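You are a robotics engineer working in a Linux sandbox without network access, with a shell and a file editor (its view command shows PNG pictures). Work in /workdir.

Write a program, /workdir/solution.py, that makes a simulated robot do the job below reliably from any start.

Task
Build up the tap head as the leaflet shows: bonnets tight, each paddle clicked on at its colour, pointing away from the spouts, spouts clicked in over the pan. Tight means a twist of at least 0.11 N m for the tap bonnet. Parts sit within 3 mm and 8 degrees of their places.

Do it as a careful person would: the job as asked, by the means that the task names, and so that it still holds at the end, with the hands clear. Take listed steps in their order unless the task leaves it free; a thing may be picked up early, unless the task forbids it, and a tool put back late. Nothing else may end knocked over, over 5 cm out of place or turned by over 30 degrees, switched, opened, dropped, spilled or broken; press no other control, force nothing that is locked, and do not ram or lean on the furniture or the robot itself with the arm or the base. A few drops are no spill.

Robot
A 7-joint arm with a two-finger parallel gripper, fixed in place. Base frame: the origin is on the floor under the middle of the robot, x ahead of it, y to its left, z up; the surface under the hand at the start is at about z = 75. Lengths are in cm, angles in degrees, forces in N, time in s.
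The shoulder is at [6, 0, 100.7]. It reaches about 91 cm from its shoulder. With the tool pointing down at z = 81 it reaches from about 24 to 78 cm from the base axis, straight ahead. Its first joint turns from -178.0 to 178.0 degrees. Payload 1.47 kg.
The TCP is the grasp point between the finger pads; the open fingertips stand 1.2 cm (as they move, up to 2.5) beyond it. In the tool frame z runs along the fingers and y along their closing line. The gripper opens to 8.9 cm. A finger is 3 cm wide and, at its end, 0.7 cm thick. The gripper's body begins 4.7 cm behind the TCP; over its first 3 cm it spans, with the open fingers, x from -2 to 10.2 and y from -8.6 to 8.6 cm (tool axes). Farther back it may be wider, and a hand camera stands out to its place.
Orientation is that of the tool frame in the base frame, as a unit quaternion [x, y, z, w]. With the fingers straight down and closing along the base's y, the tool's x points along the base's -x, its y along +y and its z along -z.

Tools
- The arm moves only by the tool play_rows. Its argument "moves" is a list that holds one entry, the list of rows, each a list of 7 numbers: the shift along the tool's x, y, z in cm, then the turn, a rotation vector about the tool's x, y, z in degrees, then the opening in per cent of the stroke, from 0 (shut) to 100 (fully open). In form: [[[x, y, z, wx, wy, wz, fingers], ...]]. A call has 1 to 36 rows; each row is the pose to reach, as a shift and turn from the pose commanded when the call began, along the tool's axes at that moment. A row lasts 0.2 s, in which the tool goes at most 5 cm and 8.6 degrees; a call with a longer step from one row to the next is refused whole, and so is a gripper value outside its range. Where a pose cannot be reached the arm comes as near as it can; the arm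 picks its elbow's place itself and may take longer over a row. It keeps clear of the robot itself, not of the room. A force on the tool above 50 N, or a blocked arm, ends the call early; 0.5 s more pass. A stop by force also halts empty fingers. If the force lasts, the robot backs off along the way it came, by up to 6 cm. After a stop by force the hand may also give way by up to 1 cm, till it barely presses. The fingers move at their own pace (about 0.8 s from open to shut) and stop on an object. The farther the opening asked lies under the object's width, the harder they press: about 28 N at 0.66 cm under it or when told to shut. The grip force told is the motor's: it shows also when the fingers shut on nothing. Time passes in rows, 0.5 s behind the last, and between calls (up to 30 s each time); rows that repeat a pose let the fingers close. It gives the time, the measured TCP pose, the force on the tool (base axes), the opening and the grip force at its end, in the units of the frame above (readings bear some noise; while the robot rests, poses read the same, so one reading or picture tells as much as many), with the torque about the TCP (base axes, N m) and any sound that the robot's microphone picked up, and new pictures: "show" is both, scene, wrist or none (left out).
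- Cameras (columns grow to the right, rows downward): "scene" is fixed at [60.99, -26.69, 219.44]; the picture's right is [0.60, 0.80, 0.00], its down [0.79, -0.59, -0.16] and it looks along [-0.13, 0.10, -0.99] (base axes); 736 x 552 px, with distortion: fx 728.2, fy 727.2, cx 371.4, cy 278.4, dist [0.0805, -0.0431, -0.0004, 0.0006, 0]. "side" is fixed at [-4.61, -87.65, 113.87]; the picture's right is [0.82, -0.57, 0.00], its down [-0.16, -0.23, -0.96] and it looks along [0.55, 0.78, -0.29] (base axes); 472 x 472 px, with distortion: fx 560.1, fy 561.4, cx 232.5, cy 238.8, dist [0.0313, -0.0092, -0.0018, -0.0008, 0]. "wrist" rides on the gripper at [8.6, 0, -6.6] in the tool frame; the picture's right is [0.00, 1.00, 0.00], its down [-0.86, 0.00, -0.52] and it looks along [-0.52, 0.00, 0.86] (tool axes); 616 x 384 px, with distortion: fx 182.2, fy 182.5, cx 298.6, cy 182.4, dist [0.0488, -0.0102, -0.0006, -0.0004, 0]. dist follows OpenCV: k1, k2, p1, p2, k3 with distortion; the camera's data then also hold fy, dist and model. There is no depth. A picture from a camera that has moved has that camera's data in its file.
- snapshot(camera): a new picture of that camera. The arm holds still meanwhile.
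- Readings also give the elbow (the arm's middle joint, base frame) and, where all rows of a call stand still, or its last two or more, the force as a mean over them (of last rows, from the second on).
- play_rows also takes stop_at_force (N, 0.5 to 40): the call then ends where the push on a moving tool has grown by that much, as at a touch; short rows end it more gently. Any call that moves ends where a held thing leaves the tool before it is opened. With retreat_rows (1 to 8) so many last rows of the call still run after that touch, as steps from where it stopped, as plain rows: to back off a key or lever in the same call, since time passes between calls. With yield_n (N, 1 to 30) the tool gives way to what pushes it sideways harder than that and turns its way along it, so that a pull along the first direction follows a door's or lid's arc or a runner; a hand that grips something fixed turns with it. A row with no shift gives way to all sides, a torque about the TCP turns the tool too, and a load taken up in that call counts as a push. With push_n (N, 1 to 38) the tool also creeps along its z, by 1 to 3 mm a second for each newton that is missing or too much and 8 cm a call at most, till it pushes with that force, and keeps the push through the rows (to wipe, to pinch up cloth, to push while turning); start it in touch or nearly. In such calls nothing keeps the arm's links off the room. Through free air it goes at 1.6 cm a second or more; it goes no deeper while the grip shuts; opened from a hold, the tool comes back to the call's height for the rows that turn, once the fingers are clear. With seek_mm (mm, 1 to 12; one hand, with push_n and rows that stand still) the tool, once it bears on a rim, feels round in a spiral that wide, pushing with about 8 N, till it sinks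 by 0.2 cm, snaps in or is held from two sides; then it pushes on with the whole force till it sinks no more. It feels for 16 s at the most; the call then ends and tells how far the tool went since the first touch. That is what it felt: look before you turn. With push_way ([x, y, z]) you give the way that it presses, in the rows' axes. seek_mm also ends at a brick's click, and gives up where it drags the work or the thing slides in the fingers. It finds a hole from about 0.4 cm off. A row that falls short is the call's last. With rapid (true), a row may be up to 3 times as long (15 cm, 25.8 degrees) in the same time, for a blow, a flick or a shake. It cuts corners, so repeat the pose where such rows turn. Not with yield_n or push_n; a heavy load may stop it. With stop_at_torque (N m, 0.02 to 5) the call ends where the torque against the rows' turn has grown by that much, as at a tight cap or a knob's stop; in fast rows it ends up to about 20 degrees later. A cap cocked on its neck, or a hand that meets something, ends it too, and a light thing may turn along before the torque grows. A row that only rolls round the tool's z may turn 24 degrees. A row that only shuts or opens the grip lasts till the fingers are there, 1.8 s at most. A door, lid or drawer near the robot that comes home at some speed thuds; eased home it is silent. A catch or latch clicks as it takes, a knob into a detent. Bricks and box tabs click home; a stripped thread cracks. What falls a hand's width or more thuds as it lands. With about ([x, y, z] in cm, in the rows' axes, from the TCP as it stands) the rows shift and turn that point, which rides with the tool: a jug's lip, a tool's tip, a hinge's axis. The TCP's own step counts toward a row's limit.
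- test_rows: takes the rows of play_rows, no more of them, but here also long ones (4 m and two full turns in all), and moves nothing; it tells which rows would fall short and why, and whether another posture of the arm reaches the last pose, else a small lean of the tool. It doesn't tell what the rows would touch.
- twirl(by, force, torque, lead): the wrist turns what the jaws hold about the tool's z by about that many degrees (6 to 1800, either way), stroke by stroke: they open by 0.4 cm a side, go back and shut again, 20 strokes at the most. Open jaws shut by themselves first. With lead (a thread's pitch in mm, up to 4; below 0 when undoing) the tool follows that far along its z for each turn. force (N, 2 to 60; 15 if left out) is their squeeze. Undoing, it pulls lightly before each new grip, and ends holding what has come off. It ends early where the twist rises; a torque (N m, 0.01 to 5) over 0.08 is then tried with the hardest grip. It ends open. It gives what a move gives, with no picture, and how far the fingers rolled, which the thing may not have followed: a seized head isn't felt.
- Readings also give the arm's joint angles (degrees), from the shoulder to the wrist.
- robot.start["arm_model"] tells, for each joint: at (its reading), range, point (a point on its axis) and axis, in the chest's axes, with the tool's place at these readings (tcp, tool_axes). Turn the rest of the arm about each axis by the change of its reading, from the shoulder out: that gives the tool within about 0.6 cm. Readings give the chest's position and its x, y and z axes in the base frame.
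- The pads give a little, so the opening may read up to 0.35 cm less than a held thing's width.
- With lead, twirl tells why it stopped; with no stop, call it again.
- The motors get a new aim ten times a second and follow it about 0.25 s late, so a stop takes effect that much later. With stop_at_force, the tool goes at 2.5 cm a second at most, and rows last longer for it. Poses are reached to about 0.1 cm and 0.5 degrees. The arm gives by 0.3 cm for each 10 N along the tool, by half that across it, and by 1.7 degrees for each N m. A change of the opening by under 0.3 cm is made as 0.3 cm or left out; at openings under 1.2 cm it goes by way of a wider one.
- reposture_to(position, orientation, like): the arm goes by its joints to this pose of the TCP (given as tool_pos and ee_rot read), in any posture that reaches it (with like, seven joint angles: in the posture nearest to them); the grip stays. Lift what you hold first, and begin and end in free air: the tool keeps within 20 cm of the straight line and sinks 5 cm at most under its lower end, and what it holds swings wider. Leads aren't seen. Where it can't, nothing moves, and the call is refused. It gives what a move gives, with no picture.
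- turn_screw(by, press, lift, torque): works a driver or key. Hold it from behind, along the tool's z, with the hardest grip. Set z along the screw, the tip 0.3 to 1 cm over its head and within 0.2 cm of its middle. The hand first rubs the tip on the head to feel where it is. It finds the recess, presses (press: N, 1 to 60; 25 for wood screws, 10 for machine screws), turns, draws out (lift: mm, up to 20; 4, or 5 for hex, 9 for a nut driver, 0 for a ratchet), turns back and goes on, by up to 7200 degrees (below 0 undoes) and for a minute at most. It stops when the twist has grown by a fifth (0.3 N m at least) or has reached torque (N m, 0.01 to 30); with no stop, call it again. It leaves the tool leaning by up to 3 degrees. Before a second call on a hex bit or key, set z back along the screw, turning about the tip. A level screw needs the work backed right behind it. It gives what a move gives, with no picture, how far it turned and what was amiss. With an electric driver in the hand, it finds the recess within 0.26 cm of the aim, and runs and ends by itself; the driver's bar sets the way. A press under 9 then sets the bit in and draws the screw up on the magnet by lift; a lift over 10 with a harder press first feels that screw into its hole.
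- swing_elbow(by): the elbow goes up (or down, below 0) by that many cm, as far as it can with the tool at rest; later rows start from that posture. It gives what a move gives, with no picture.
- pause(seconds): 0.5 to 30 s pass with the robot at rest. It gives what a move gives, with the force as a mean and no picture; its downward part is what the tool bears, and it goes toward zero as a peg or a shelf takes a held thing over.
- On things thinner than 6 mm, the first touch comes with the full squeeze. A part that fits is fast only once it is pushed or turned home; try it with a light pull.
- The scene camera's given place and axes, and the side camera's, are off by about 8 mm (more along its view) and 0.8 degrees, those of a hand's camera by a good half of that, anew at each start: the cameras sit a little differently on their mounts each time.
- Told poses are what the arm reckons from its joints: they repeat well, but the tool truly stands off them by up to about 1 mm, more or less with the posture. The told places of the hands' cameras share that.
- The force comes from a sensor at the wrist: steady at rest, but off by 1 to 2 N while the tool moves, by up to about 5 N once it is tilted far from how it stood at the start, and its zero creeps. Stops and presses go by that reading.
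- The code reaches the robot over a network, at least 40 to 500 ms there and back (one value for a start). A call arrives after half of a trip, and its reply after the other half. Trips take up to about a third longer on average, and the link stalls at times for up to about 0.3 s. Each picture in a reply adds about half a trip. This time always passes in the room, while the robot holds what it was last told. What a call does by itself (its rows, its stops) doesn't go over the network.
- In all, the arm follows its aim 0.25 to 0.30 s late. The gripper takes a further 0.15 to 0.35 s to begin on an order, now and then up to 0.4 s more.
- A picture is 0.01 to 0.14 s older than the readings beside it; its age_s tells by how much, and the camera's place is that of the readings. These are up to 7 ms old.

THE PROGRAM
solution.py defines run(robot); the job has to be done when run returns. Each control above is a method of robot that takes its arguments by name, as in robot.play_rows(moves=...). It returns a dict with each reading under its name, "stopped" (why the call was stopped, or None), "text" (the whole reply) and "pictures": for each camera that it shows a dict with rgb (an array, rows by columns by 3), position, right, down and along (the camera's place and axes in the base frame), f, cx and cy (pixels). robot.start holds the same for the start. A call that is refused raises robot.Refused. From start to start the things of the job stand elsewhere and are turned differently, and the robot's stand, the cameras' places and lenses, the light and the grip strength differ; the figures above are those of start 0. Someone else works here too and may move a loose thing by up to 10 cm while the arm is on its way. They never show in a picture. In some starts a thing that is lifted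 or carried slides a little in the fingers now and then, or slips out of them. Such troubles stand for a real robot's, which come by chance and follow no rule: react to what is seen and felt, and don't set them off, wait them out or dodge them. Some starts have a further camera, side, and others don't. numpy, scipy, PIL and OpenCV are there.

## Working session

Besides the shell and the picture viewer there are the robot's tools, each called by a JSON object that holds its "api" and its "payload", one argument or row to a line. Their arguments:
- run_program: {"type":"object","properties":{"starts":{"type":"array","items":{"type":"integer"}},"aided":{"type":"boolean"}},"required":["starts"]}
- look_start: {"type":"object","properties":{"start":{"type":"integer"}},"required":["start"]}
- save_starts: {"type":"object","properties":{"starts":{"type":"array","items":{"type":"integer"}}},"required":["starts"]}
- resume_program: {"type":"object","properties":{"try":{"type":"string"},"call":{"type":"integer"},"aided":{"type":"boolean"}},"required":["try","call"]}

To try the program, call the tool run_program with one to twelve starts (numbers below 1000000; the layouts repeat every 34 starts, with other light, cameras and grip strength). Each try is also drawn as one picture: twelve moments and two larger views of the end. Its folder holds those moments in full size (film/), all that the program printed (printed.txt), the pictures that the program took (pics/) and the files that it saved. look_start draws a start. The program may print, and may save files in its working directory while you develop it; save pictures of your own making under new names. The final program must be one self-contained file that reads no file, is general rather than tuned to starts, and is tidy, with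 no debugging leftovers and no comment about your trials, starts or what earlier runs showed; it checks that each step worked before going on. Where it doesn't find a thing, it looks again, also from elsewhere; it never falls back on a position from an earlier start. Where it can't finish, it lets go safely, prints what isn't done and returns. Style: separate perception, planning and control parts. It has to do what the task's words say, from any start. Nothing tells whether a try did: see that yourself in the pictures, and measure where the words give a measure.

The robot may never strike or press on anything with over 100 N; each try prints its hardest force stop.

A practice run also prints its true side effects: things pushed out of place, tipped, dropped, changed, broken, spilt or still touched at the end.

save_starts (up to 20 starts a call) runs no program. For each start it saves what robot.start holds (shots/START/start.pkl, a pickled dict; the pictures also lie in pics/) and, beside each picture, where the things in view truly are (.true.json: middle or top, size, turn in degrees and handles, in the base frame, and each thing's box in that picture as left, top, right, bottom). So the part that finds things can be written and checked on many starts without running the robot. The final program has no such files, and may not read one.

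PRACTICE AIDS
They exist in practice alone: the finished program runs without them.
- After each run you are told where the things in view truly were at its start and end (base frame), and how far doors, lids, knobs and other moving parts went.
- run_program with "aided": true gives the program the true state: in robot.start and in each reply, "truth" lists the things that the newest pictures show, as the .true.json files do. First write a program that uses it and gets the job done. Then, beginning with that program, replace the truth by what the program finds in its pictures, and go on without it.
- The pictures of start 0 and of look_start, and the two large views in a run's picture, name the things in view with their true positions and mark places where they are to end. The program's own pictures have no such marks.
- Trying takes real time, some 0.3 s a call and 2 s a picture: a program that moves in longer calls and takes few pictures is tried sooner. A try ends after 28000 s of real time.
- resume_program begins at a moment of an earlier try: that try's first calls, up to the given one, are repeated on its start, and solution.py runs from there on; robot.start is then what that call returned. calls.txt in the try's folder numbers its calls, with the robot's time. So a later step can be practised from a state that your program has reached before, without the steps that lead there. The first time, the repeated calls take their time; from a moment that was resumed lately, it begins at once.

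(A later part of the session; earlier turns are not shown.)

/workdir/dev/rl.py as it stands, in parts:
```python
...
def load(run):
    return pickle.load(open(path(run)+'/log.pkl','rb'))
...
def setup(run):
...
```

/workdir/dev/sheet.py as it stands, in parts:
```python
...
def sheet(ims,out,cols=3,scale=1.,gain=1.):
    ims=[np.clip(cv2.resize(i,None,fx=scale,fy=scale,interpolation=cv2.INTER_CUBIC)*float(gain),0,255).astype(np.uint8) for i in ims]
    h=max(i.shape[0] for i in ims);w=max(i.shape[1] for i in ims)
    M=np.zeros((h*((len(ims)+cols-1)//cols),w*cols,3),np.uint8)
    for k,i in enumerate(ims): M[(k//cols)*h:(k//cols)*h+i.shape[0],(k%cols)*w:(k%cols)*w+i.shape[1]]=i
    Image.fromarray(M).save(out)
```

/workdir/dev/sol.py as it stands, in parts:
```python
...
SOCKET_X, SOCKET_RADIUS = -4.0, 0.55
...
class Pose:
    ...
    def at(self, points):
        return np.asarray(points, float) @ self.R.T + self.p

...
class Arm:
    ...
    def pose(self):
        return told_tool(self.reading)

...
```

```bash
cd /workdir; cat src/80_job.py; cat dev/build.py dev/shim.py dev/rl.py dev/aid.py; ls runs
```

```text
# =============================================================================
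# Control: looking round
# =============================================================================

class Scout:
    """Moves the hand camera about to find the tap head and all that lies round it."""

    def __init__(self, arm):
        self.arm, self.kin, self.rig = arm, arm.kinematics, arm.rig
        self.head = None
        self.close_views = []

    def viewpoint(self, camera_place, pitch):
        """A reachable tool pose that has the hand camera at a place, or as near it as can be."""
        outward = unit((camera_place - self.kin.shoulder) * [1, 1, 0])
        for shift in (0, -3, 3, -6, 6, -10, 10, -15, 15, -20, -26):
            for lean in (pitch, pitch - 12, pitch + 12, pitch - 24):
                R = tool_axes(heading(outward) + 180, lean)
                pose = Pose(camera_place + shift * outward - R @ self.rig.mount.p, R)
                if self.kin.reaches(pose):
                    return pose
        raise Trouble("no pose to look from")

    def locate_head(self):
        self.head = find_head(self.arm.look(), self.kin.shoulder)
        facing = heading((self.head.pose if self.head else self.arm.pose).p - self.kin.shoulder)
        self.arm.reposture(self.kin.from_polar([42.0, facing, BENCH_Z + 34, 0.0, 0.0, 180.0]))
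        for azimuth in (facing, 0, 40, -40, 80, -80, 20, -20, 60, -60):
            if self.head and self.calibrate():
                return self.head
            place = self.kin.shoulder + about_z(azimuth)[:, 0] * 50
            self.arm.fly(self.viewpoint(np.r_[place[:2], BENCH_Z + 36], 25), BENCH_Z + 26)
            self.head = find_head(self.arm.look(), self.kin.shoulder)
        raise Trouble("the tap head was not found")

    def calibrate(self):
        """Looks at the head from all round, which fixes its place and the camera's mount."""
        views = []
        for yaw, pitch, distance in ((180, 20, 24), (60, 0, 21), (100, 25, 19), (140, -15, 22), (180, 0, 19),
                                     (220, -15, 22), (260, 25, 19), (300, 0, 21)):
            R = tool_axes(self.head.pose.yaw + yaw, pitch)
            camera = self.head.pose.at([-4.0, -1.4, DECK_Z]) - distance * (R @ self.rig.mount.R[:, 2])
            pose = Pose(camera - R @ self.rig.mount.p, R)
            if not self.kin.reaches(pose):
                continue
            self.arm.fly(pose, BENCH_Z + (14 if views else 26))
            views.append(self.arm.look())
            if len(views) == 1:
                self.head = find_head(views[0], self.kin.shoulder)
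                if not self.head:
                    return False
        if len(views) < 5 or calibrate(views, self.head, self.rig) > 0.6:
            return False
        learn_colours(views, self.head, self.rig)
        self.close_views = views
        return True

    def survey(self):
        """Pictures of the whole station; the first time, those of the calibration come with them."""
        views, self.close_views = self.close_views, []
        side = 1 if self.head.pose.local(self.arm.aim.p)[1] > 0 else -1
        for x, pitch, ys in ((3, 25, (42, 21, 0, -21, -42)), (-16, 10, (-42, -21, 0, 21, 42))):
            for y in ys:
                self.arm.fly(self.viewpoint(self.head.pose.at([x, side * y, 27]), pitch), BENCH_Z + 17)
                views.append(self.arm.look())
        return views


# =============================================================================
# Control: taking and setting down
# =============================================================================

class Missing(Trouble):
    """A part is not where it was thought to be."""


class Handler:
    """Takes parts from the bench and brings them to where they go."""
    LEAST_SUPPORT = {PAN: 0.2, GRILLE: 0.2, PLUNGER: 0.2, SPRING: 0.16, BONNET: 0.2, PADDLE: 0.2, SPOUT: 0.1}

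    def __init__(self, arm, stock):
        self.arm, self.kin, self.stock = arm, arm.kinematics, stock
        self.part = self.grasp = None

    def planner(self, without=None):
        return Planner(self.kin, self.stock, without)

    def travel(self, goal, opening=None):
        load = [skin(replace(self.part, pose=self.grasp.tool.inverse()).solids, 1.5)] if self.part else []
        openings = {self.arm.opening, opening or self.arm.opening}
        path = self.planner().route(self.arm.aim, goal, self.arm.wrist, openings, load)
        self.arm.grip = opening or self.arm.grip
        self.arm.follow(path)

    def confirm(self, thing, views, shift):
        before = thing.pose
        support = self.stock.refit(thing, views, shift)
        print("  seen", thing.name, round(support, 2), (thing.pose.p - before.p).round(2)[:2], thing.pose.p.round(2))
        if support < self.LEAST_SUPPORT[thing.kind]:
            raise Missing(f"the {thing.name} is not where it was")

    def inspect(self, thing):
        """A close look at a part from above."""
        axes = tool_axes(heading(thing.pose.p - self.kin.shoulder) + 180, 10)
        if thing.kind in (PAN, GRILLE):
            axes = min((tool_axes(thing.pose.yaw + yaw, 15) for yaw in (0, 180)), key=lambda R: np.linalg.norm(R - axes))
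        elif grasp := next(self.planner(thing).grasps(thing), None):
            axes = grasp.on(thing.pose).R
        corners = np.vstack(thing.solids)
        points = box(*zip(corners.min(0)[:2], corners.max(0)[:2]), (thing.top,)) if thing.kind.round else corners
        self.travel(self.planner().lookout(points, thing.top + 12 - points[:, 2].mean(), axes, self.arm.rig.mount), FULL_OPENING)
        view = self.arm.look()
        self.confirm(thing, [view], 0.8)
        return view

    def search_springs(self, area, half_x, half_y):
        """The springs on a patch round a pose, by a close look."""
        axes = tool_axes(heading(area.p - self.kin.shoulder) + 180, 20)
        self.travel(self.planner().lookout(area.at(face(half_x, half_y, 1.5)), 13, axes, self.arm.rig.mount), FULL_OPENING)
        return self.stock.check_springs(self.arm.look(), area, half_x, half_y)

    def take(self, thing, grasp, first_view):
        self.travel(hover_over(thing, grasp.on(thing.pose)), grasp.opening)
        self.confirm(thing, [first_view, self.arm.look()], 0.3)
        pose = grasp.on(thing.pose)
        self.arm.move(hover_over(thing, pose).raised(-2.8))
        if self.arm.feel(pose, 0.3, 4.0) and self.arm.pose.p[2] > pose.p[2] + 0.25:
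            raise Trouble(f"the fingers met something beside the {thing.name}")
        self.arm.set_grip(grasp.width - grasp.squeeze)
        self.stock.loose.remove(thing)
        self.part, self.grasp = thing, grasp
        print("  took", thing.name, self.arm.opening, self.arm.reading["grip_force"], self.kin.polar(pose).round(), self.arm.reading["joint angles"][2])
        if not self.holding() or self.arm.opening > grasp.width + 0.3:
            raise Trouble(f"the {thing.name} was not gripped well")
        self.arm.look()
        self.arm.move(pose.shifted(2.5 * (thing.pose.R[:, 2] if thing.upright else UP)), 1.0)
        self.arm.move(self.arm.aim.raised(3.0))
        self.arm.look()

    def holding(self):
        return self.part is not None and self.arm.opening > self.arm.grip + 0.15

    def carry(self, pose, height):
        """Brings the held part to some height over a pose. Gives the tool's pose for when it is there."""
        seat = pose @ self.grasp.tool
        self.travel(seat.raised(height))
        self.arm.look()
        if not self.holding():
            raise Trouble(f"the {self.part.name} slipped from the fingers")
        return seat

    def let_go(self, gap=0.8):
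        """Opens the jaws a little and rises till the hand is clear."""
        self.arm.set_grip(self.arm.opening + gap)
        self.part = self.grasp = None
        self.rise()

    def rise(self):
        planner = self.planner()
        poses = [self.arm.aim.raised(height) for height in range(3, 17)]
        self.arm.move(next((pose for pose in poses if planner.clear([pose], [0.0, 4.0, FULL_OPENING])), poses[-1]), 2.0)

    def set_down(self, pose):
        """Puts the held part on the bench. Gives it as it should then lie."""
        seat = self.carry(pose, 3.0)
        self.arm.move(seat.raised(1.0))
        self.arm.feel(seat.raised(-0.5), 0.1, 2.5)
        thing = replace(self.part, pose=pose)
        if thing.kind.round and pose.R[2, 2] > 0.75:
            thing.pose = Pose.flat(*thing.middle[:2], BENCH_Z)
        self.stock.loose.append(thing)
        self.let_go()
        return thing

    def move_aside(self, thing, view):
        plan = self.planner(thing).to_free_spot(thing)
        if not plan:
            raise Trouble(f"the {thing.name} cannot be got at")
        self.take(thing, plan[0], view)
        return self.set_down(plan[1])

    def bring(self, thing, place, height):
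        """Holds a part at some height over its place; one that lies awkwardly is first set down elsewhere."""
        for _ in range(4):
            view = self.inspect(thing)
            plan = self.planner(thing).to_place(thing, place)
            if plan:
                self.take(thing, plan[0], view)
                return self.carry(plan[1], height)
            thing = self.move_aside(thing, view)
        raise Trouble(f"no grasp fits the {thing.name}")


# =============================================================================
# Control: the job
# =============================================================================

class Job:
    def __init__(self, robot):
        self.arm = Arm(robot)
        self.scout = Scout(self.arm)
        self.head = self.stock = self.hands = None

    def begin(self):
        self.head = self.scout.locate_head()
        self.stock = Stock(self.head, [Thing(TAP_HEAD, self.head.pose)])
        self.hands = Handler(self.arm, self.stock)
        self.stock.update(self.scout.survey())

    def choose(self, kind, colour=""):
        """The likeliest loose part of a kind; those beyond the tape belong to others."""
        things = [thing for thing in self.stock.loose
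                  if thing.kind is kind and thing.colour == colour and self.stock.beyond_tape(thing.pose) < 3]
        if not things and kind is SPRING:
            things = self.comb_for_springs()
        if not things:
            raise Trouble(f"no {colour} {kind.name} is in sight")
        return max(things, key=lambda thing: thing.support)

    def comb_for_springs(self):
        """Close looks all over the station, till one shows a spring."""
        for row, x in enumerate((-12, -21, -3, 6)):
            for y in range(-40, 41, 10):
                try:
                    springs = self.hands.search_springs(self.head.spot(x, y * (-1) ** row, 0), 4.5, 5.0)
                except Trouble:
                    continue
                if springs:
                    return springs
        return []

    def short_of(self, seat):
        return self.arm.pose.p[2] - seat.p[2]

    def insert(self, seat, within=0.3):
        """Lowers the held part to its seat, and feels round for the way in where it meets a rim."""
        for _ in range(3):
            touched = self.arm.feel(self.arm.aim.at_height(seat.p[2] - within))
            print("  down", touched, round(self.short_of(seat), 2))
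            if self.short_of(seat) < within:
                return
            self.arm.press(5, seek_mm=4)
            print("  seek", (self.arm.pose.p - seat.p).round(2), str(self.arm.reading["stopped"])[:60])
            if self.short_of(seat) < within:
                return
        raise Trouble(f"the {self.hands.part.name} does not go in")

    def leave(self, place, gap=0.8):
        self.stock.fixed.append(replace(self.hands.part, pose=place))
        self.hands.let_go(gap)
        self.arm.look()

    def clear_pocket(self):
        """Sets the springs that lie where the pan goes out on the bench."""
        for y in VALVE_YS:
            area = self.head.spot(POCKET_X, y, POCKET_Z)
            for _ in range(4):
                springs = [spring for spring in self.hands.search_springs(area, 3.6, 4.8)
                           if (np.abs(self.head.pose.local(spring.middle)[:2] - [POCKET_X, 0]) < [4.3, 13.4]).all()]
                if not springs:
                    break
                self.hands.move_aside(springs[0], self.hands.inspect(springs[0]))

    def fit_pan(self):
        place = self.head.spot(POCKET_X, 0, POCKET_Z)
        self.insert(self.hands.bring(self.choose(PAN), place, 4.5))
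        self.leave(place, 0.35)

    def fit_grille(self):
        place = self.head.spot(POCKET_X, 0, 1.0)
        self.insert(self.hands.bring(self.choose(GRILLE), place, 3.5))
        self.leave(place)

    def fit_plunger(self, y):
        place = self.head.spot(0, y, 4.6)
        self.insert(self.hands.bring(self.choose(PLUNGER), place, 4.0))
        self.leave(place)

    def fit_spring(self, y):
        seat = self.hands.bring(self.choose(SPRING), self.head.spot(0, y, NECK_Z - 0.45), 4.0)
        self.insert(seat, 0.2)
        self.leave(self.head.spot(0, y, 5.8))

    def fit_bonnet(self, y):
        place = self.head.spot(0, y, 6.6)
        self.insert(self.hands.bring(self.choose(BONNET), place, 3.8))
        self.leave(place)

    def tighten_bonnet(self, y):
        place = self.head.spot(0, y, 6.6)
        outward = heading(place.p - self.arm.kinematics.shoulder)
        grip = Pose.flat(*place.p) @ pinch(outward + 270, 0, 0, 0.4, 3.14)
        self.hands.travel(grip.raised(4.0), 4.4)
        self.arm.look()
        self.arm.feel(grip, 0.4, 4.0)
        self.arm.set_grip(2.4)
        self.arm.press(5)
        rolled = self.arm.roll(200, 12, push_n=5, stop_at_torque=0.12)
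        print("  rolled", round(rolled), self.arm.reading["stopped"], (self.arm.pose.p - grip.p).round(2), self.arm.reading["ft_force"])
        self.arm.call("twirl", by=1200, force=20, torque=0.2, lead=2)
        print("  twirled", self.arm.reading["fingers rolled"], self.arm.reading["stopped"], (self.arm.pose.p - grip.p).round(2))
        self.arm.grip = self.arm.opening
        self.stock.fixed[-1].pose = self.head.spot(0, y, 6.0)
        self.hands.rise()
        self.arm.look()

    def fit_paddle(self, y, colour):
        place = self.head.spot(0, y, 7.8)
        self.insert(self.hands.bring(self.choose(PADDLE, colour), place, 2.6))
        self.leave(place)

    def click_paddle(self, y):
        top = self.head.spot(0, y, 7.8) @ pinch(180, 0, 0, 1.9, 0.0)
        self.hands.travel(top.raised(2.0))
        self.arm.set_grip(0.0)
        self.arm.look()
        self.arm.feel(top.raised(-0.4))
        print("  top", round(self.short_of(top), 2))
        self.arm.sounds.clear()
        self.arm.press(32, rows=12, yield_n=2)
        print("  pressed", self.arm.sounds, (self.arm.pose.p - top.p).round(2), self.arm.reading["ft_force"], self.arm.reading["stopped"])
        self.arm.ease_off()
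        print("  eased", (self.arm.pose.p - top.p).round(2), self.arm.reading["ft_force"], self.arm.reading["stopped"])
        self.hands.rise()
        self.arm.look()

    def fit_spout(self, y):
        place = self.head.spot(SOCKET_X, y, 2.7)
        seat = self.hands.bring(self.choose(SPOUT), place, 2.6)
        self.arm.sounds.clear()
        self.insert(seat, 0.4)
        self.arm.press(19, rows=10, yield_n=2)
        print("  pressed", self.arm.sounds, (self.arm.pose.p - seat.p).round(2), self.arm.reading["ft_force"], self.arm.reading["stopped"])
        self.arm.ease_off()
        print("  eased", (self.arm.pose.p - seat.p).round(2), self.arm.reading["ft_force"], self.arm.reading["stopped"])
        self.leave(place, 1.0)

    def steps(self):
        """The leaflet's steps in their order, as (what, how)."""
        valves = list(zip(VALVE_YS, self.head.colours))
        steps = [("clearing the pocket", self.clear_pocket), ("the pan", self.fit_pan), ("the grille", self.fit_grille)]
        for name, fit in (("plunger", self.fit_plunger), ("spring", self.fit_spring)):
            steps += [(f"the {colour} valve's {name}", partial(fit, y)) for y, colour in valves]
        for y, colour in valves:
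            steps += [(f"the {colour} valve's bonnet", partial(self.fit_bonnet, y)),
                      (f"tightening the {colour} valve's bonnet", partial(self.tighten_bonnet, y))]
        for y, colour in valves:
            steps += [(f"the {colour} paddle", partial(self.fit_paddle, y, colour)),
                      (f"clicking the {colour} paddle on", partial(self.click_paddle, y))]
        return steps + [(f"the {colour} valve's spout", partial(self.fit_spout, y)) for y, colour in valves]

    def recover(self):
        hands = self.hands
        if hands.holding():
            hands.rise()
            hands.set_down(hands.planner().free_spot(hands.part.kind, hands.grasp, self.arm.aim.p))
        else:
            hands.let_go()
        self.arm.grip = FULL_OPENING
        self.stock.update(self.scout.survey())

    def do_all(self):
        self.begin()
        troubles = 0
        for what, step in self.steps():
            print(what)
            fitted = len(self.stock.fixed)
            while len(self.stock.fixed) == fitted:
                try:
                    step()
                    break
                except Trouble as trouble:
                    print("TROUBLE", trouble)
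                    troubles += 1
                    if troubles > 5:
                        return
                    self.recover()
        self.hands.travel(self.arm.aim.at_height(BENCH_Z + 25))
        print("done")


def run(robot):
    Job(robot).do_all()
import glob,sys
s=''.join(open(f).read() for f in sorted(glob.glob('/workdir/src/*.py')))
open('/workdir/dev/sol.py','w').write(s)
if 'lib' not in sys.argv:
    for a in sys.argv[1:]:
        if a.endswith('.py'): s+='\n'+open(a).read()
    if 'final' not in sys.argv: s+=open('/workdir/dev/shim.py').read()
    open('/workdir/solution.py','w').write(s)


# ---- development recorder (not part of the final program) ----
import pickle as _pickle, time as _time, traceback as _tb, sys as _sys
class _Recorder:
    def __init__(self, robot):
        self._r = robot; self.start = robot.start; self.Refused = robot.Refused
        self.log = [("start", {}, self._pack(robot.start), "")]
    def _pack(self, r):
        r = dict(r)
        r["pictures"] = {c: {**p, "rgb": cv2.imencode(".png", np.asarray(p["rgb"]))[1]} for c, p in (r.get("pictures") or {}).items()}
        return r
    def __getattr__(self, name):
        def call(**kw):
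            r = getattr(self._r, name)(**kw)
            where = ">".join(f.name for f in _tb.extract_stack()[:-1] if f.filename.endswith("solution.py"))
            self.log.append((name, kw, self._pack(r), where))
            return r
        return call
_run = run
def run(robot):
    rec = _Recorder(robot); t = _time.time()
    import builtins, io
    lines = []; real = builtins.print
    def quiet(*a, **k):
        s = io.StringIO(); real(*a, file=s, **k); lines.append(f"[{len(rec.log)-1}] " + s.getvalue())
    builtins.print = quiet
    try:
        _run(rec)
    except SystemExit:
        pass
    finally:
        builtins.print = real
        _pickle.dump(rec.log, open("log.pkl", "wb")); open("out.txt", "w").write("".join(lines))
        print("real", round(_time.time() - t), "cpu", round(_time.process_time()), "|", lines[-1][:200] if lines else "")
"""helpers to load run logs"""
import sys,pickle,glob; sys.path.insert(0,'/workdir/dev')
import numpy as np,cv2
import sol
from sol import *
from sheet import sheet
def path(run):
    return sorted(glob.glob(f'/workdir/runs/*{run}'))[-1]
def load(run):
    return pickle.load(open(path(run)+'/log.pkl','rb'))
def pic(r,c='wrist'):
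    p=dict(r['pictures'][c]); p['rgb']=cv2.imdecode(p['rgb'],1); return p
def views(log,rig=None):
    s=log[0][2]
    rig=rig or Rig(told_tool(s).inverse()@told_camera(s['pictures']['wrist']))
    out=[];op=s['opening']
    for i,(n,kw,r,w) in enumerate(log):
        op=r.get('opening',op)
        if 'wrist' in r['pictures']:
            v=View(pic(r),op,rig); v.i=i; v.where=w; v.truth=r.get('truth'); out.append(v)
    return out,rig
SH=np.array([6,0,100.7])
def setup(run):
    log=load(run); vs,rig=views(log)
    f=path(run)+'/calib.pkl'
    import os
    if os.path.exists(f):
        rig.error,rig.wood,rig.white,rig.mount,hp,hc=[Pose(*x) if isinstance(x,list) else x for x in pickle.load(open(f,'rb'))]; head=Head(hp,hc)
    else:
        cal=[v for v in vs if 'calibrate' in v.where][-8:]
        ms=[]
        for v in cal:
            ms.append(told_tool(log[v.i-1][2]).inverse()@v.told)
        rig.mount=Pose(np.mean([m.p for m in ms],0),Rotation.from_matrix([m.R for m in ms]).mean().as_matrix())
        head=find_head(cal[0],SH); m=calibrate(cal,head,rig); learn_colours(cal,head,rig)
        pickle.dump([[x.p,x.R] if isinstance(x,Pose) else x for x in (rig.error,rig.wood,rig.white,rig.mount,head.pose,head.colours)],open(f,'wb'))
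    for v in vs: v.forget()
    return log,vs,rig,head
def truths(vs):
    T={}
    for v in vs:
        for t in v.truth or []: T[(t['name'],tuple(t['centre']))]=t
    return list(T.values())
SURV=['014_start1','014_start10']+[f'015_start{k}' for k in (36,39,45,48,50,55,58,59,62,66,34)]
def true_thing(t):
    n=t['name']; c=np.array(t['centre']); z=t['foot_top_z'][0]; y=t['yaw']; d=lambda a: about_z(a)[:,0]
    if t['tilt']>45:
        k={'tap spring':SPRING}.get(n)
        if k is None: return None
        R=about_z(y+90)@turn([0,90,0]); return Thing(k,Pose(c-R[:,2]*.75,R))
    if 'pan' in n: return Thing(PAN,Pose.flat(c[0],c[1],z,y+90))
    if 'grille' in n: return Thing(GRILLE,Pose.flat(c[0],c[1],z,y+90))
    if 'plunger' in n: return Thing(PLUNGER,Pose.flat(c[0],c[1],z))
    if 'spring' in n: return Thing(SPRING,Pose.flat(c[0],c[1],z))
    if 'bonnet' in n: return Thing(BONNET,Pose.flat(c[0],c[1],z))
    if 'paddle' in n: c=c-1.85*d(y+90); return Thing(PADDLE,Pose.flat(c[0],c[1],z,y+90),n.split()[0])
    if 'spout' in n:
        c=c-2.85*d(y-90); R=about_z(y+90)@turn([0,-3,0]); return Thing(SPOUT,Pose(np.r_[c[:2],z]+0.1*d(y+90),R))
def overlay(v,things,half=40,scale=4,gain=1.3,centre=None):
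    c=v.project(np.vstack(things[0].solids).mean(0) if centre is None else centre).round().astype(int)
    M=np.array([[scale,0,-(c[0]-half)*scale+(scale-1)/2],[0,scale,-(c[1]-half)*scale+(scale-1)/2]],float)
    im=np.clip(cv2.warpAffine(v.rgb,M,(2*half*scale,2*half*scale),flags=cv2.INTER_CUBIC)*gain,0,255).astype(np.uint8)
    for t,col in zip(things,[(0,255,0),(255,0,255),(0,255,255)]*9):
        P=np.vstack([outline(v,[t.pose.at(s) for s in g])[0] for g in t.kind.looks])
        for p in v.project(P)@M[:,:2].T+M[:,2]: cv2.circle(im,tuple(np.round(p).astype(int).tolist()),0 if scale<4 else 1,col,-1)
    return im
def near_views(vs,p,dmax=38,steep=.6):
    out=[v for v in vs if np.linalg.norm(v.camera.p-p)<dmax and unit(v.camera.p-p)[2]>steep and (v.sample(v.map('open'),p+ring(1.2,0.5,6))>.99).all()]
    return sorted(out,key=lambda v:np.linalg.norm(v.camera.p-p))
def stock_of(run):
    log,vs,rig,head=setup(run); sv=[v for v in vs if 'survey' in v.where or 'calibrate' in v.where][:18]
    st=Stock(head,[Thing(TAP_HEAD,head.pose)]); st.update(sv); return st,Kinematics(log[0][2]),[t for t in map(true_thing,truths(sv)) if t],rig
# dev only: when a part is not found, take it from the truth, to go on collecting data
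_choose = Job.choose
def choose(self, kind, colour=""):
    try:
        return _choose(self, kind, colour)
    except Trouble:
        seen = {}
        for e in self.arm.robot.log[-22:]:
            for t in e[2].get("truth") or []:
                if kind.name in t["name"] and colour in t["name"] and all(np.linalg.norm(f.middle - t["centre"]) > 0.5 for f in self.stock.fixed):
                    seen[tuple(t["centre"])] = t
        print("AID", list(seen.values()))
        for t in seen.values():
            if t["tilt"] < 15 and kind in (PAN, GRILLE):
                thing = Thing(kind, Pose.flat(*t["centre"][:2], t["centre"][2] - kind.height / 2, t["yaw"] + 90))
                self.stock.loose.append(thing)
                return thing
        raise SystemExit
Job.choose = choose
003_start0
004_start0
005_start0
006_start0
007_start0
008_start0
009_start0
010_start0
011_start0
012_start0
013_start0
014_start1
014_start10
014_start16
014_start5
015_start34
015_start36
015_start39
015_start45
015_start48
015_start50
015_start53
015_start55
015_start58
015_start59
015_start62
015_start66
016_start0
016_start1
017_start78
017_start79
017_start80
017_start82
017_start83
017_start87
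017_start89
017_start92
017_start93
017_start96
018_start102
018_start107
018_start112
018_start113
018_start116
018_start134
019_start104
019_start105
019_start107
019_start108
019_start109
019_start110
019_start114
019_start115
019_start117
019_start118
020_start107
020_start116
```

```bash
cd /workdir; cat dev/show.py dev/py; tail -22 runs/019_start110/out.txt; python dev/build.py; dev/py dev/show.py 019_start110 392 408
```

```text
from rl import *
import sys
log=load(sys.argv[1]); k=Kinematics(log[0][2])
for i in range(int(sys.argv[2]),min(int(sys.argv[3])+1,len(log))):
    n,kw,r,w=log[i]
    if n=='snapshot': print(i,'snap',w.split('>')[-2]); continue
    rows=kw.get('moves',[[]])[0]
    print(i,n[:5],'>'.join(w.split('>')[-5:-2]),len(rows),np.round(rows[-1],1).tolist() if rows else '',{a:b for a,b in kw.items() if a not in('moves','push_way','like')},r['tool_pos'],k.polar(told_tool(r))[3:].round().tolist(),'F',r['ft_force'],'w',r['opening'],np.round(r['joint angles']).astype(int).tolist() if len(sys.argv)>4 else '',(r['stopped'] or '')[:110],[l[:90] for l in r['text'].splitlines() if l.split(':')[0] not in r and not l.startswith('stopped')] or '')
#!/bin/bash
cd /workdir; PYTHONPATH=$PYTHONPATH:/workdir/dev exec python "$@"
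[365]   pressed ['heard: snap'] [-0.07  0.05 -0.44] [-1.2, -1.6, 18.9] None
[366]   eased [-0.07  0.05 -0.44] [0.6, 0.6, 2.7] None
[369] the yellow valve's spout
[371]   seen spout 0.41 [ 0.03 -0.05] [58.93 21.76 75.08]
[373]   seen spout 0.45 [-0.    0.01] [58.93 21.76 75.08]
[376]   took spout 1.0 28.1 [ 57.  22.  82.   3.   1. 291.] 5.6
[383]   down True 0.87
[384]   seek [ 0.02 -0.05 -0.34] stopped in row 4: it sank and bears again, or is held from t
[385]   pressed ['heard: snap'] [-0.09  0.03 -0.49] [-1.0, -0.8, 19.0] None
[386]   eased [-0.09  0.03 -0.49] [1.2, 0.4, 0.6] None
[389] the blue valve's spout
[391]   seen spout 0.43 [-0.05 -0.13] [63.44 25.55 75.08]
[393]   seen spout 0.44 [-0.02  0.01] [63.42 25.57 75.08]
[396]   took spout 1.0 28.4 [ 63.  24.  82.   3.   1. 290.] 9.9
[403]   down True 3.41
[404]   seek [ 0.07 -1.1   2.01] stopped in row 4: it sank and bears again, or is held from t
[405]   down True 2.04
[406]   seek [ 0.22 -1.05  0.72] stopped in row 4: it sank and bears again, or is held from t
[407]   down True 0.77
[408]   seek [-0.57 -1.3   0.51] None
[408] TROUBLE the spout does not go in
[435] AID []
392 play_ take>travel>follow 4 [10.2, -0.1, -1.1, 0.1, -0.3, -1.5, 29.3] {} [63.72, 25.37, 89.76] [2.0, 1.0, 289.0] F [1.1, 0.2, 0.1] w 2.6   
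393 snap take
394 play_ take>move>follow 2 [-0.1, -0.0, 2.8, 0.0, 0.4, -0.1, 29.3] {} [63.68, 25.36, 86.99] [3.0, 1.0, 290.0] F [1.0, 0.1, 0.2] w 2.6   
395 play_ feel><genexpr> 16 [-0.2, 0.0, 4.5, 0.0, 0.0, 0.0, 29.3] {'stop_at_force': 4.0} [63.68, 25.37, 82.47] [3.0, 1.0, 290.0] F [0.9, 0.6, 0.3] w 2.6   
396 play_ bring>take>set_grip 3 [0.0, 0.0, 0.0, 0.0, 0.0, 0.0, 0.0] {} [63.68, 25.39, 82.5] [3.0, 1.0, 290.0] F [0.9, 0.7, 0.5] w 1.0   
397 snap take
398 play_ take>move>follow 4 [-0.0, -0.0, -2.4, 0.1, -0.1, 0.3, 0.0] {} [63.79, 25.3, 84.98] [3.0, 1.0, 289.0] F [1.1, 0.3, -1.7] w 1.0   
399 play_ take>move>follow 2 [0.2, 0.0, -3.0, 0.0, 0.0, 0.0, 0.0] {} [63.76, 25.24, 87.86] [3.0, 1.0, 289.0] F [1.2, 0.6, -1.7] w 1.0   
400 snap take
401 play_ carry>travel>follow 17 [14.4, -7.0, 1.0, -2.5, -2.2, 87.7, 0.0] {} [48.92, 30.54, 88.45] [0.0, 1.0, 190.0] F [-5.4, -11.5, 13.3] w 1.0   
402 snap carry
403 play_ feel><genexpr> 26 [0.0, 0.0, 3.8, 0.0, 0.0, 0.0, 0.0] {'stop_at_force': 3.0} [48.91, 30.59, 88.47] [0.0, 1.0, 190.0] F [-0.6, -0.4, 1.7] w 1.0  stopped in row 3: the force on the tool changed by as much as was asked; the commanded pose now lies on the ro 
404 play_ fit_spout>insert>press 4 [0.0, 0.0, 0.0, 0.0, 0.0, 0.0, 0.0] {'push_n': 5, 'seek_mm': 4} [48.83, 29.88, 87.07] [-0.0, 2.0, 192.0] F [0.6, 0.2, 0.0] w 1.0  stopped in row 4: it sank and bears again, or is held from two sides; the commanded pose is now the measured o 
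405 play_ feel><genexpr> 17 [0.1, -0.0, 2.4, 0.0, 0.0, 0.0, 0.0] {'stop_at_force': 3.0} [48.87, 29.93, 87.1] [-0.0, 2.0, 192.0] F [0.8, 0.1, -0.1] w 1.0  stopped in row 3: the force on the tool changed by as much as was asked; the commanded pose now lies on the ro 
406 play_ fit_spout>insert>press 4 [0.0, 0.0, 0.0, 0.0, 0.0, 0.0, 0.0] {'push_n': 5, 'seek_mm': 4} [48.98, 29.93, 85.78] [-0.0, 2.0, 192.0] F [1.0, 0.1, 0.6] w 1.0  stopped in row 4: it sank and bears again, or is held from two sides; the commanded pose is now the measured o 
407 play_ feel><genexpr> 8 [0.0, 0.0, 1.1, 0.0, 0.0, 0.0, 0.0] {'stop_at_force': 3.0} [48.96, 29.94, 85.83] [-0.0, 2.0, 192.0] F [0.8, 0.3, 0.2] w 1.0  stopped in row 3: the force on the tool changed by as much as was asked; the commanded pose now lies on the ro 
408 play_ fit_spout>insert>press 4 [0.0, 0.0, 0.0, 0.0, 0.0, 0.0, 0.0] {'push_n': 5, 'seek_mm': 4} [48.19, 29.68, 85.57] [-1.0, 2.0, 191.0] F [1.6, -3.9, 4.7] w 1.0   
```

```bash
cd /workdir; cat dev/sheet.py; cat > /tmp/a.py <<'E'
from rl import *
log,vs,rig,head=setup('019_start110')
ims=[v.rgb.astype(np.uint8) for v in vs if v.i in (397,400,402,382)]
sheet(ims,'v/a.png',2,1.3,1.2)
for i in (400,402):
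    print(i,[ (t['name'],t['centre'],t['yaw'],t['tilt']) for t in log[i][2].get('truth') if 'spout' in t['name'] or 'paddle' in t['name']])
print(head.pose.p,head.pose.yaw, head.pose.at([SOCKET_X,-8.5,4]))
print(np.round(log[401][1]['moves'][0],1))
E
dev/py /tmp/a.py
```

```text
import sys,pickle,numpy as np,cv2
from PIL import Image
def sheet(ims,out,cols=3,scale=1.,gain=1.):
    ims=[np.clip(cv2.resize(i,None,fx=scale,fy=scale,interpolation=cv2.INTER_CUBIC)*float(gain),0,255).astype(np.uint8) for i in ims]
    h=max(i.shape[0] for i in ims);w=max(i.shape[1] for i in ims)
    M=np.zeros((h*((len(ims)+cols-1)//cols),w*cols,3),np.uint8)
    for k,i in enumerate(ims): M[(k//cols)*h:(k//cols)*h+i.shape[0],(k%cols)*w:(k%cols)*w+i.shape[1]]=i
    Image.fromarray(M).save(out)
400 [('red tap paddle', [40.9, 47.3, 83.8], -46.0, 0), ('spout', [34.7, 41.1, 81.6], -46.0, 0), ('yellow tap paddle', [46.8, 41.4, 83.8], -41.0, 0), ('spout', [40.7, 35.2, 81.6], -46.0, 0), ('blue tap paddle', [52.9, 35.3, 83.8], -44.0, 0)]
402 [('red tap paddle', [40.9, 47.3, 83.8], -46.0, 0), ('spout', [34.7, 41.1, 81.6], -46.0, 0), ('yellow tap paddle', [46.8, 41.4, 83.8], -41.0, 0), ('spout', [40.7, 35.2, 81.6], -46.0, 0), ('blue tap paddle', [52.9, 35.3, 83.8], -44.0, 0)]
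[45.51051935 39.79843022 74.97798593] 45.42155891483202 [48.75744568 30.9832462  78.97798593]
[[ 0.2 -0.  -4.1  0.   0.   0.   0. ]
 [ 0.2 -0.  -4.1  0.   0.   0.   0. ]
 [ 1.6 -0.5 -4.1  0.  -0.3  7.5  0. ]
 [ 2.9 -0.9 -4.  -0.  -0.5 14.9  0. ]
 [ 4.2 -1.4 -3.9 -0.1 -0.8 22.4  0. ]
 [ 5.5 -2.  -3.8 -0.2 -1.  29.8  0. ]
 [ 6.8 -2.5 -3.8 -0.4 -1.3 37.3  0. ]
 [ 8.1 -3.1 -3.7 -0.6 -1.5 44.8  0. ]
 [ 9.3 -3.7 -3.6 -0.8 -1.7 52.2  0. ]
 [10.5 -4.4 -3.6 -1.1 -1.9 59.7  0. ]
 [11.6 -5.  -3.5 -1.4 -2.  67.1  0. ]
 [12.8 -5.7 -3.4 -1.8 -2.1 74.6  0. ]
 [13.9 -6.4 -3.4 -2.2 -2.2 82.1  0. ]
 [14.7 -7.  -3.3 -2.5 -2.2 87.7  0. ]
 [14.7 -7.  -3.3 -2.5 -2.2 87.7  0. ]
 [14.4 -7.   1.  -2.5 -2.2 87.7  0. ]
 [14.4 -7.   1.  -2.5 -2.2 87.7  0. ]]
```

View /workdir/v/a.png

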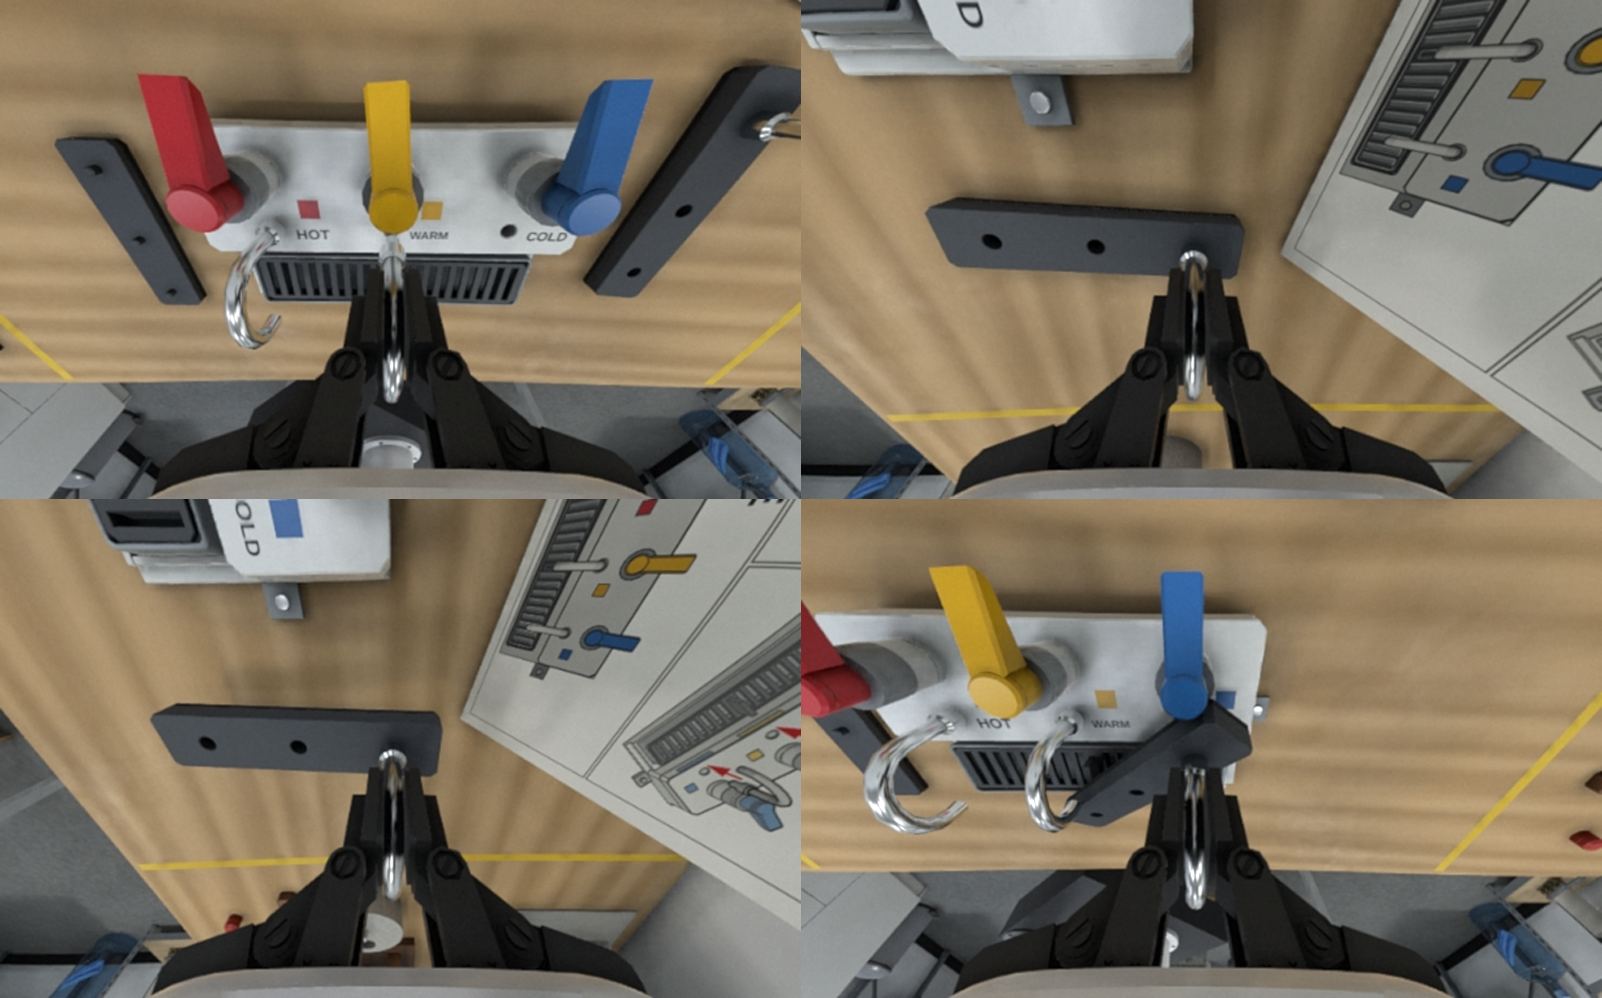

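```bash
cd /workdir; cat > /tmp/a.py <<'E'
from rl import *
import re
for run in sorted(glob.glob('runs/01[6-9]*')):
    try: log=load(run.split('/')[-1])
    except Exception as e: continue
    for i,(n,kw,r,w) in enumerate(log):
        if 'take>set_grip' in w and 'fit_spout' in w:
            js=[j for j in range(i+1,i+5) if j<len(log) and log[j][0]=='play_rows'][:2]
            f0=np.array(r['ft_force']); m0=np.array(r['moment']); fb=np.array(log[i-1][2]['ft_force'])
            print(run[5:],i,'grip',(f0-fb).round(1),[ (np.array(log[j][2]['ft_force'])-f0).round(1).tolist() for j in js],(np.array(log[js[-1]][2]['moment'])-m0).round(2))
print(r.keys()); print(log[i-3][2]['text'])
E
dev/py /tmp/a.py; grep -o "mean[^\"]*" -m3 runs/019_start110/calls.txt | head -3
```

```text
016_start1 364 grip [0.  0.4 0.2] [[0.0, -0.1, -0.3], [0.0, -0.1, -0.3]] [ 0.   -0.01  0.  ]
016_start1 382 grip [ 0.2  0.1 -0.4] [[-0.3, -0.5, 0.1], [-0.4, -0.3, 0.1]] [0.01 0.   0.  ]
016_start1 400 grip [-1.1 -0.3  0. ] [[1.1, 0.3, -0.1], [1.1, 0.4, -0.4]] [ 0.   -0.04  0.01]
019_start104 367 grip [-0.1  0.   0.2] [[0.7, 0.1, -0.5], [0.8, 0.0, -0.8]] [0.   0.09 0.  ]
019_start104 386 grip [0.2 0.1 0.2] [[0.5, -0.2, -0.1], [0.1, 0.3, -0.1]] [-0.04  0.01  0.  ]
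019_start104 405 grip [-0.2  0.4 -0.1] [[0.4, -0.5, -0.3], [0.2, -0.3, -0.6]] [0.01 0.01 0.  ]
019_start105 350 grip [-0.4  0.3  0. ] [[0.1, 0.2, -1.0], [0.2, -0.2, -0.3]] [-0.01 -0.06  0.  ]
019_start105 370 grip [ 0.3 -0.1 -0.2] [[0.0, 0.1, -0.3], [-0.2, 0.3, -0.1]] [-0.03  0.04  0.  ]
019_start105 389 grip [0.8 0.2 0.7] [[-0.7, -0.1, -1.3], [-0.8, 0.1, -1.0]] [-0.05  0.01  0.  ]
019_start110 356 grip [0.1 0.1 0. ] [[0.2, 0.0, -0.6], [0.2, 0.0, -0.5]] [ 0.02  0.03 -0.01]
019_start110 376 grip [ 0.1  0.5 -0.1] [[0.1, -0.5, 0.2], [-0.3, -0.5, -0.2]] [-0.05 -0.02  0.  ]
019_start110 396 grip [0.  0.1 0.2] [[0.2, -0.4, -2.2], [0.3, -0.1, -2.2]] [ 0.01 -0.04  0.  ]
019_start115 371 grip [-0.3  0.  -0.1] [[-0.1, -0.2, -0.8], [0.3, 0.1, -0.3]] [-0.01  0.    0.01]
019_start115 391 grip [0.3 0.4 0.1] [[-0.2, -0.3, -0.5], [-0.3, -0.4, -0.6]] [-0.02  0.06  0.  ]
019_start115 411 grip [0.6 0.4 0. ] [[-0.6, -0.6, -0.2], [-0.6, -0.5, -0.2]] [-0.02 -0.01  0.  ]
019_start117 374 grip [ 0.9  0.4 -0.1] [[-0.7, 0.0, 0.0], [-0.8, -0.2, 0.0]] [-0.04  0.08  0.  ]
019_start117 394 grip [ 0.4  0.4 -0.2] [[-0.4, -0.1, -0.1], [-0.4, -0.3, 0.0]] [0.   0.03 0.  ]
019_start117 414 grip [-0.1  0.1  0.4] [[0.3, 0.0, -0.4], [0.1, 0.0, -0.4]] [-0.02 -0.06  0.  ]
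dict_keys(['stopped', 'text', 'taken', 'truth', 'pictures'])
clock: 634.8
tool_pos: [55.48, 7.48, 84.32]
ee_rot: [-0.633, 0.774, 0.0, 0.002]
ft_force: [-2.7, 0.8, 6.2]
moment: [-0.11, -0.02, 0.04]
opening: 3.12
grip_force: 17.8
joint angles: [31.5, 16.3, -23.9, 119.8, 9.5, 45.4, 103.2]
elbow: [18.1, 4.89, 127.5]
joints allow a turn about the tool's z of: [100.0, -290.0]
chest position: [-0.03, -0.01, 100.71]
chest axes: [[1.0, 0.0, 0.0002], [0.0, 1.0, 0.0], [-0.0002, 0.0, 1.0]]
```

```bash
cd /workdir; cat dev/dry.py dev/surveys.py; ls /tmp/stock_* | wc -l; cp -r src /workdir/dev/src_ctx5
```

```text
"""dry run of the planning over recorded stocks"""
from rl import *
import os,sys,time
KINDS={k.name:k for k in (PAN,GRILLE,PLUNGER,SPRING,BONNET,PADDLE,SPOUT,RACK,PEG_PLATE,TAP_HEAD)}
def load_stock(f):
    hp,hR,hc,things,nf,unk,T=pickle.load(open(f,'rb')); head=Head(Pose(hp,hR),hc)
    things=[Thing(KINDS.get(n) or Kind(n,sol,[]),Pose(p,R),c,s) for n,p,R,c,s,sol in things]
    T=[Thing(KINDS[n],Pose(p,R)) for n,p,R in T]
    loose=[t for t in things[nf:] if t.kind is not SPRING]+[t for t in T if t.kind is SPRING]
    return Stock(head,things[:nf],loose,unk.astype(np.float32))
def dry(f,verbose=False):
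    st=load_stock(f); run=os.path.basename(f)[6:-6]; s=load(run)[0][2]; kin=Kinematics(s); head=st.head
    mount=told_tool(s).inverse()@told_camera(s['pictures']['wrist']); out=[]
    state={'aim':kin.from_polar([45,heading(head.pose.p-kin.shoulder),100,0,0,180])}
    class A:
        kinematics=kin; rig=Rig(mount); opening=FULL_OPENING; grip=FULL_OPENING; aim=state['aim']; reading={'grip_force':0,'joint angles':[0]*7}
        pose=property(lambda s:s.aim); wrist=property(lambda s:180-kin.polar(s.aim)[5])
        def follow(s,p,speed=0): s.aim=p[-1]; s.opening=s.grip; s.n=getattr(s,'n',0)+len(p)
        def move(s,g,speed=0): s.aim=g
        def feel(s,g,*a): s.aim=g; return False
        def set_grip(s,o): s.grip=o; s.opening=o+(.3 if o<s.opening else 0)
        def look(s): pass
    arm=A(); h=Handler(arm,st); h.confirm=lambda *a:None; h.holding=lambda:True
    for n in ('check_hold','note_hold'): setattr(h,n,lambda *a:None)
    sol.print=lambda *a:None
    st_=h.move_aside
    def aside(t,*a): out.append(f'(stage {t.name})'); return st_(t,*a)
    h.move_aside=aside
    jobs=[(None,t) for t in st.loose if t.kind is SPRING and -14.5<head.pose.local(t.middle)[0]<-5.5 and abs(head.pose.local(t.middle)[1])<13.5]
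    jobs+=[(PAN,(POCKET_X,0,.6),4.5,''),(GRILLE,(POCKET_X,0,1),3.5,'')]
    for k,x,z,ht in ((PLUNGER,0,4.6,4),(SPRING,0,6.45,4),(BONNET,0,6.0,4.4),(PADDLE,0,7.8,2.6),(SPOUT,-4,2.7,2.6)):
        jobs+=[(k,(x,y,z),ht,c if k is PADDLE else '') for y,c in zip(VALVE_YS,head.colours)]
    for j in jobs:
        t=j[1] if j[0] is None else max([t for t in st.loose if t.kind is j[0] and t.colour==j[3]],key=lambda t:t.support,default=None)
        if t is None: out.append(f'no {j[0].name}'); continue
        try:
            if j[0] is None: st_(t,h.inspect(t)); continue
            place=head.spot(*j[1]); seat=h.bring(t,place,j[2]); arm.aim=seat
            st.fixed.append(replace(h.part,pose=place)); h.let_go()
        except Trouble as e:
            out.append(f'FAIL {t.name} {head.pose.local(t.middle)[:2].round().tolist()} r{kin.polar(t.pose)[0]:.0f}: {e}')
            if verbose: import traceback; traceback.print_exc(); return st,h,t,kin
            h.part=h.grasp=None; arm.aim=state['aim']
            if t in st.loose: st.loose.remove(t)
    return f"{run} L{int(run.split('t')[-1])%34} {' | '.join(out)}" if out else ''
if __name__=='__main__':
    from multiprocessing import Pool
    cv2.setNumThreads(1)
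    with Pool(2) as p:
        for r in p.imap(dry,[f'/tmp/stock_{a}_0.pkl' for a in sys.argv[1:]] or sorted(glob.glob('/tmp/stock_*_0.pkl'))):
            if r: print(r,flush=True)
"""all recorded surveys: (run, k, views, head, rig, true things, fixed)"""
from rl import *
import os,sys
def surveys(run):
    log,vs,rig,head=setup(run); groups=[]; prev=None
    for v in vs:
        if 'survey' in v.where or 'calibrate' in v.where:
            if not prev or len(groups[-1])>=(18 if len(groups)==1 else 10) : groups.append([])
            groups[-1].append(v); prev=True
        else: prev=False
    for k,g in enumerate(groups):
        if len(g)<10: continue
        T={}
        for v in g:
            for t in v.truth or []:
                key=next((q for q in T if q[0]==t['name'] and np.linalg.norm(np.array(q[1])-t['centre'])<.4),(t['name'],tuple(t['centre']))); T[key]=t
        T=[x for x in map(true_thing,T.values()) if x]
        onhead=lambda t: abs(head.pose.local(t.middle)[1])<12 and t.middle[2]>76.5 and -12<head.pose.local(t.middle)[0]<3 and not(t.kind is SPRING and t.middle[2]<78)
        fixed=[Thing(TAP_HEAD,head.pose)]+[t for t in T if onhead(t)]
        yield k,g,head,rig,[t for t in T if not onhead(t)],fixed,Kinematics(log[0][2])
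def aided_runs():
    return [os.path.basename(p) for p in sorted(glob.glob('/workdir/runs/0*')) if int(os.path.basename(p)[:3])>=14 and os.path.exists(p+'/log.pkl') and 'truth' in load(os.path.basename(p))[0][2] and not p.endswith(('014_start5','014_start16','015_start53'))]
PLACES={PAN:(POCKET_X,0,.6),GRILLE:(POCKET_X,0,1),PLUNGER:(0,8.5,4.6),SPRING:(0,0,6.3),BONNET:(0,0,6.6),PADDLE:(0,0,7.8),SPOUT:(-4,0,2.7)}
def check(run):
  res=[]
  for k,g,head,rig,T,fixed,kin in surveys(run):
    if k>2: break
    st=Stock(head,fixed); st.update(g); out=[]
    H=lambda t: head.pose.local(t.middle)[:2].round().astype(int).tolist()
    for t in T:
        d=min([np.linalg.norm(t.middle-h.middle) for h in st.loose if h.kind is t.kind]+[9])
        x,y=H(t)
        if d>.7 and not (t.kind is SPRING and -14<x<-5 and abs(y)<14): out.append(f'MISS {t.name}{H(t)}')
    for h in st.loose:
        if h.kind in PLACES and h.kind is not SPOUT and st.beyond_tape(h.pose)<3 and min([np.linalg.norm(t.middle-h.middle) for t in T if h.kind is t.kind]+[9])>.7: out.append(f'false {h.name}{H(h)}{h.support:.2f}')
    pickle.dump((head.pose.p,head.pose.R,head.colours,[(t.kind.name,t.pose.p,t.pose.R,t.colour,t.support,t.kind.solids if t.kind.name=='leaflet' else None) for t in fixed+st.loose],len(fixed),st.unknown.astype(np.float16),[(t.kind.name,t.pose.p,t.pose.R) for t in T]),open(f'/tmp/stock_{run}_{k}.pkl','wb'))
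    for v in g: v.forget()
    if out: res.append(f"{run} {k} {' | '.join(out)}")
  return res
if __name__=='__main__':
    from multiprocessing import Pool
    cv2.setNumThreads(1)
    with Pool(2,maxtasksperchild=1) as p:
        for r in p.imap(check,sys.argv[1:] or aided_runs()):
            for l in r: print(l,flush=True)
69
```

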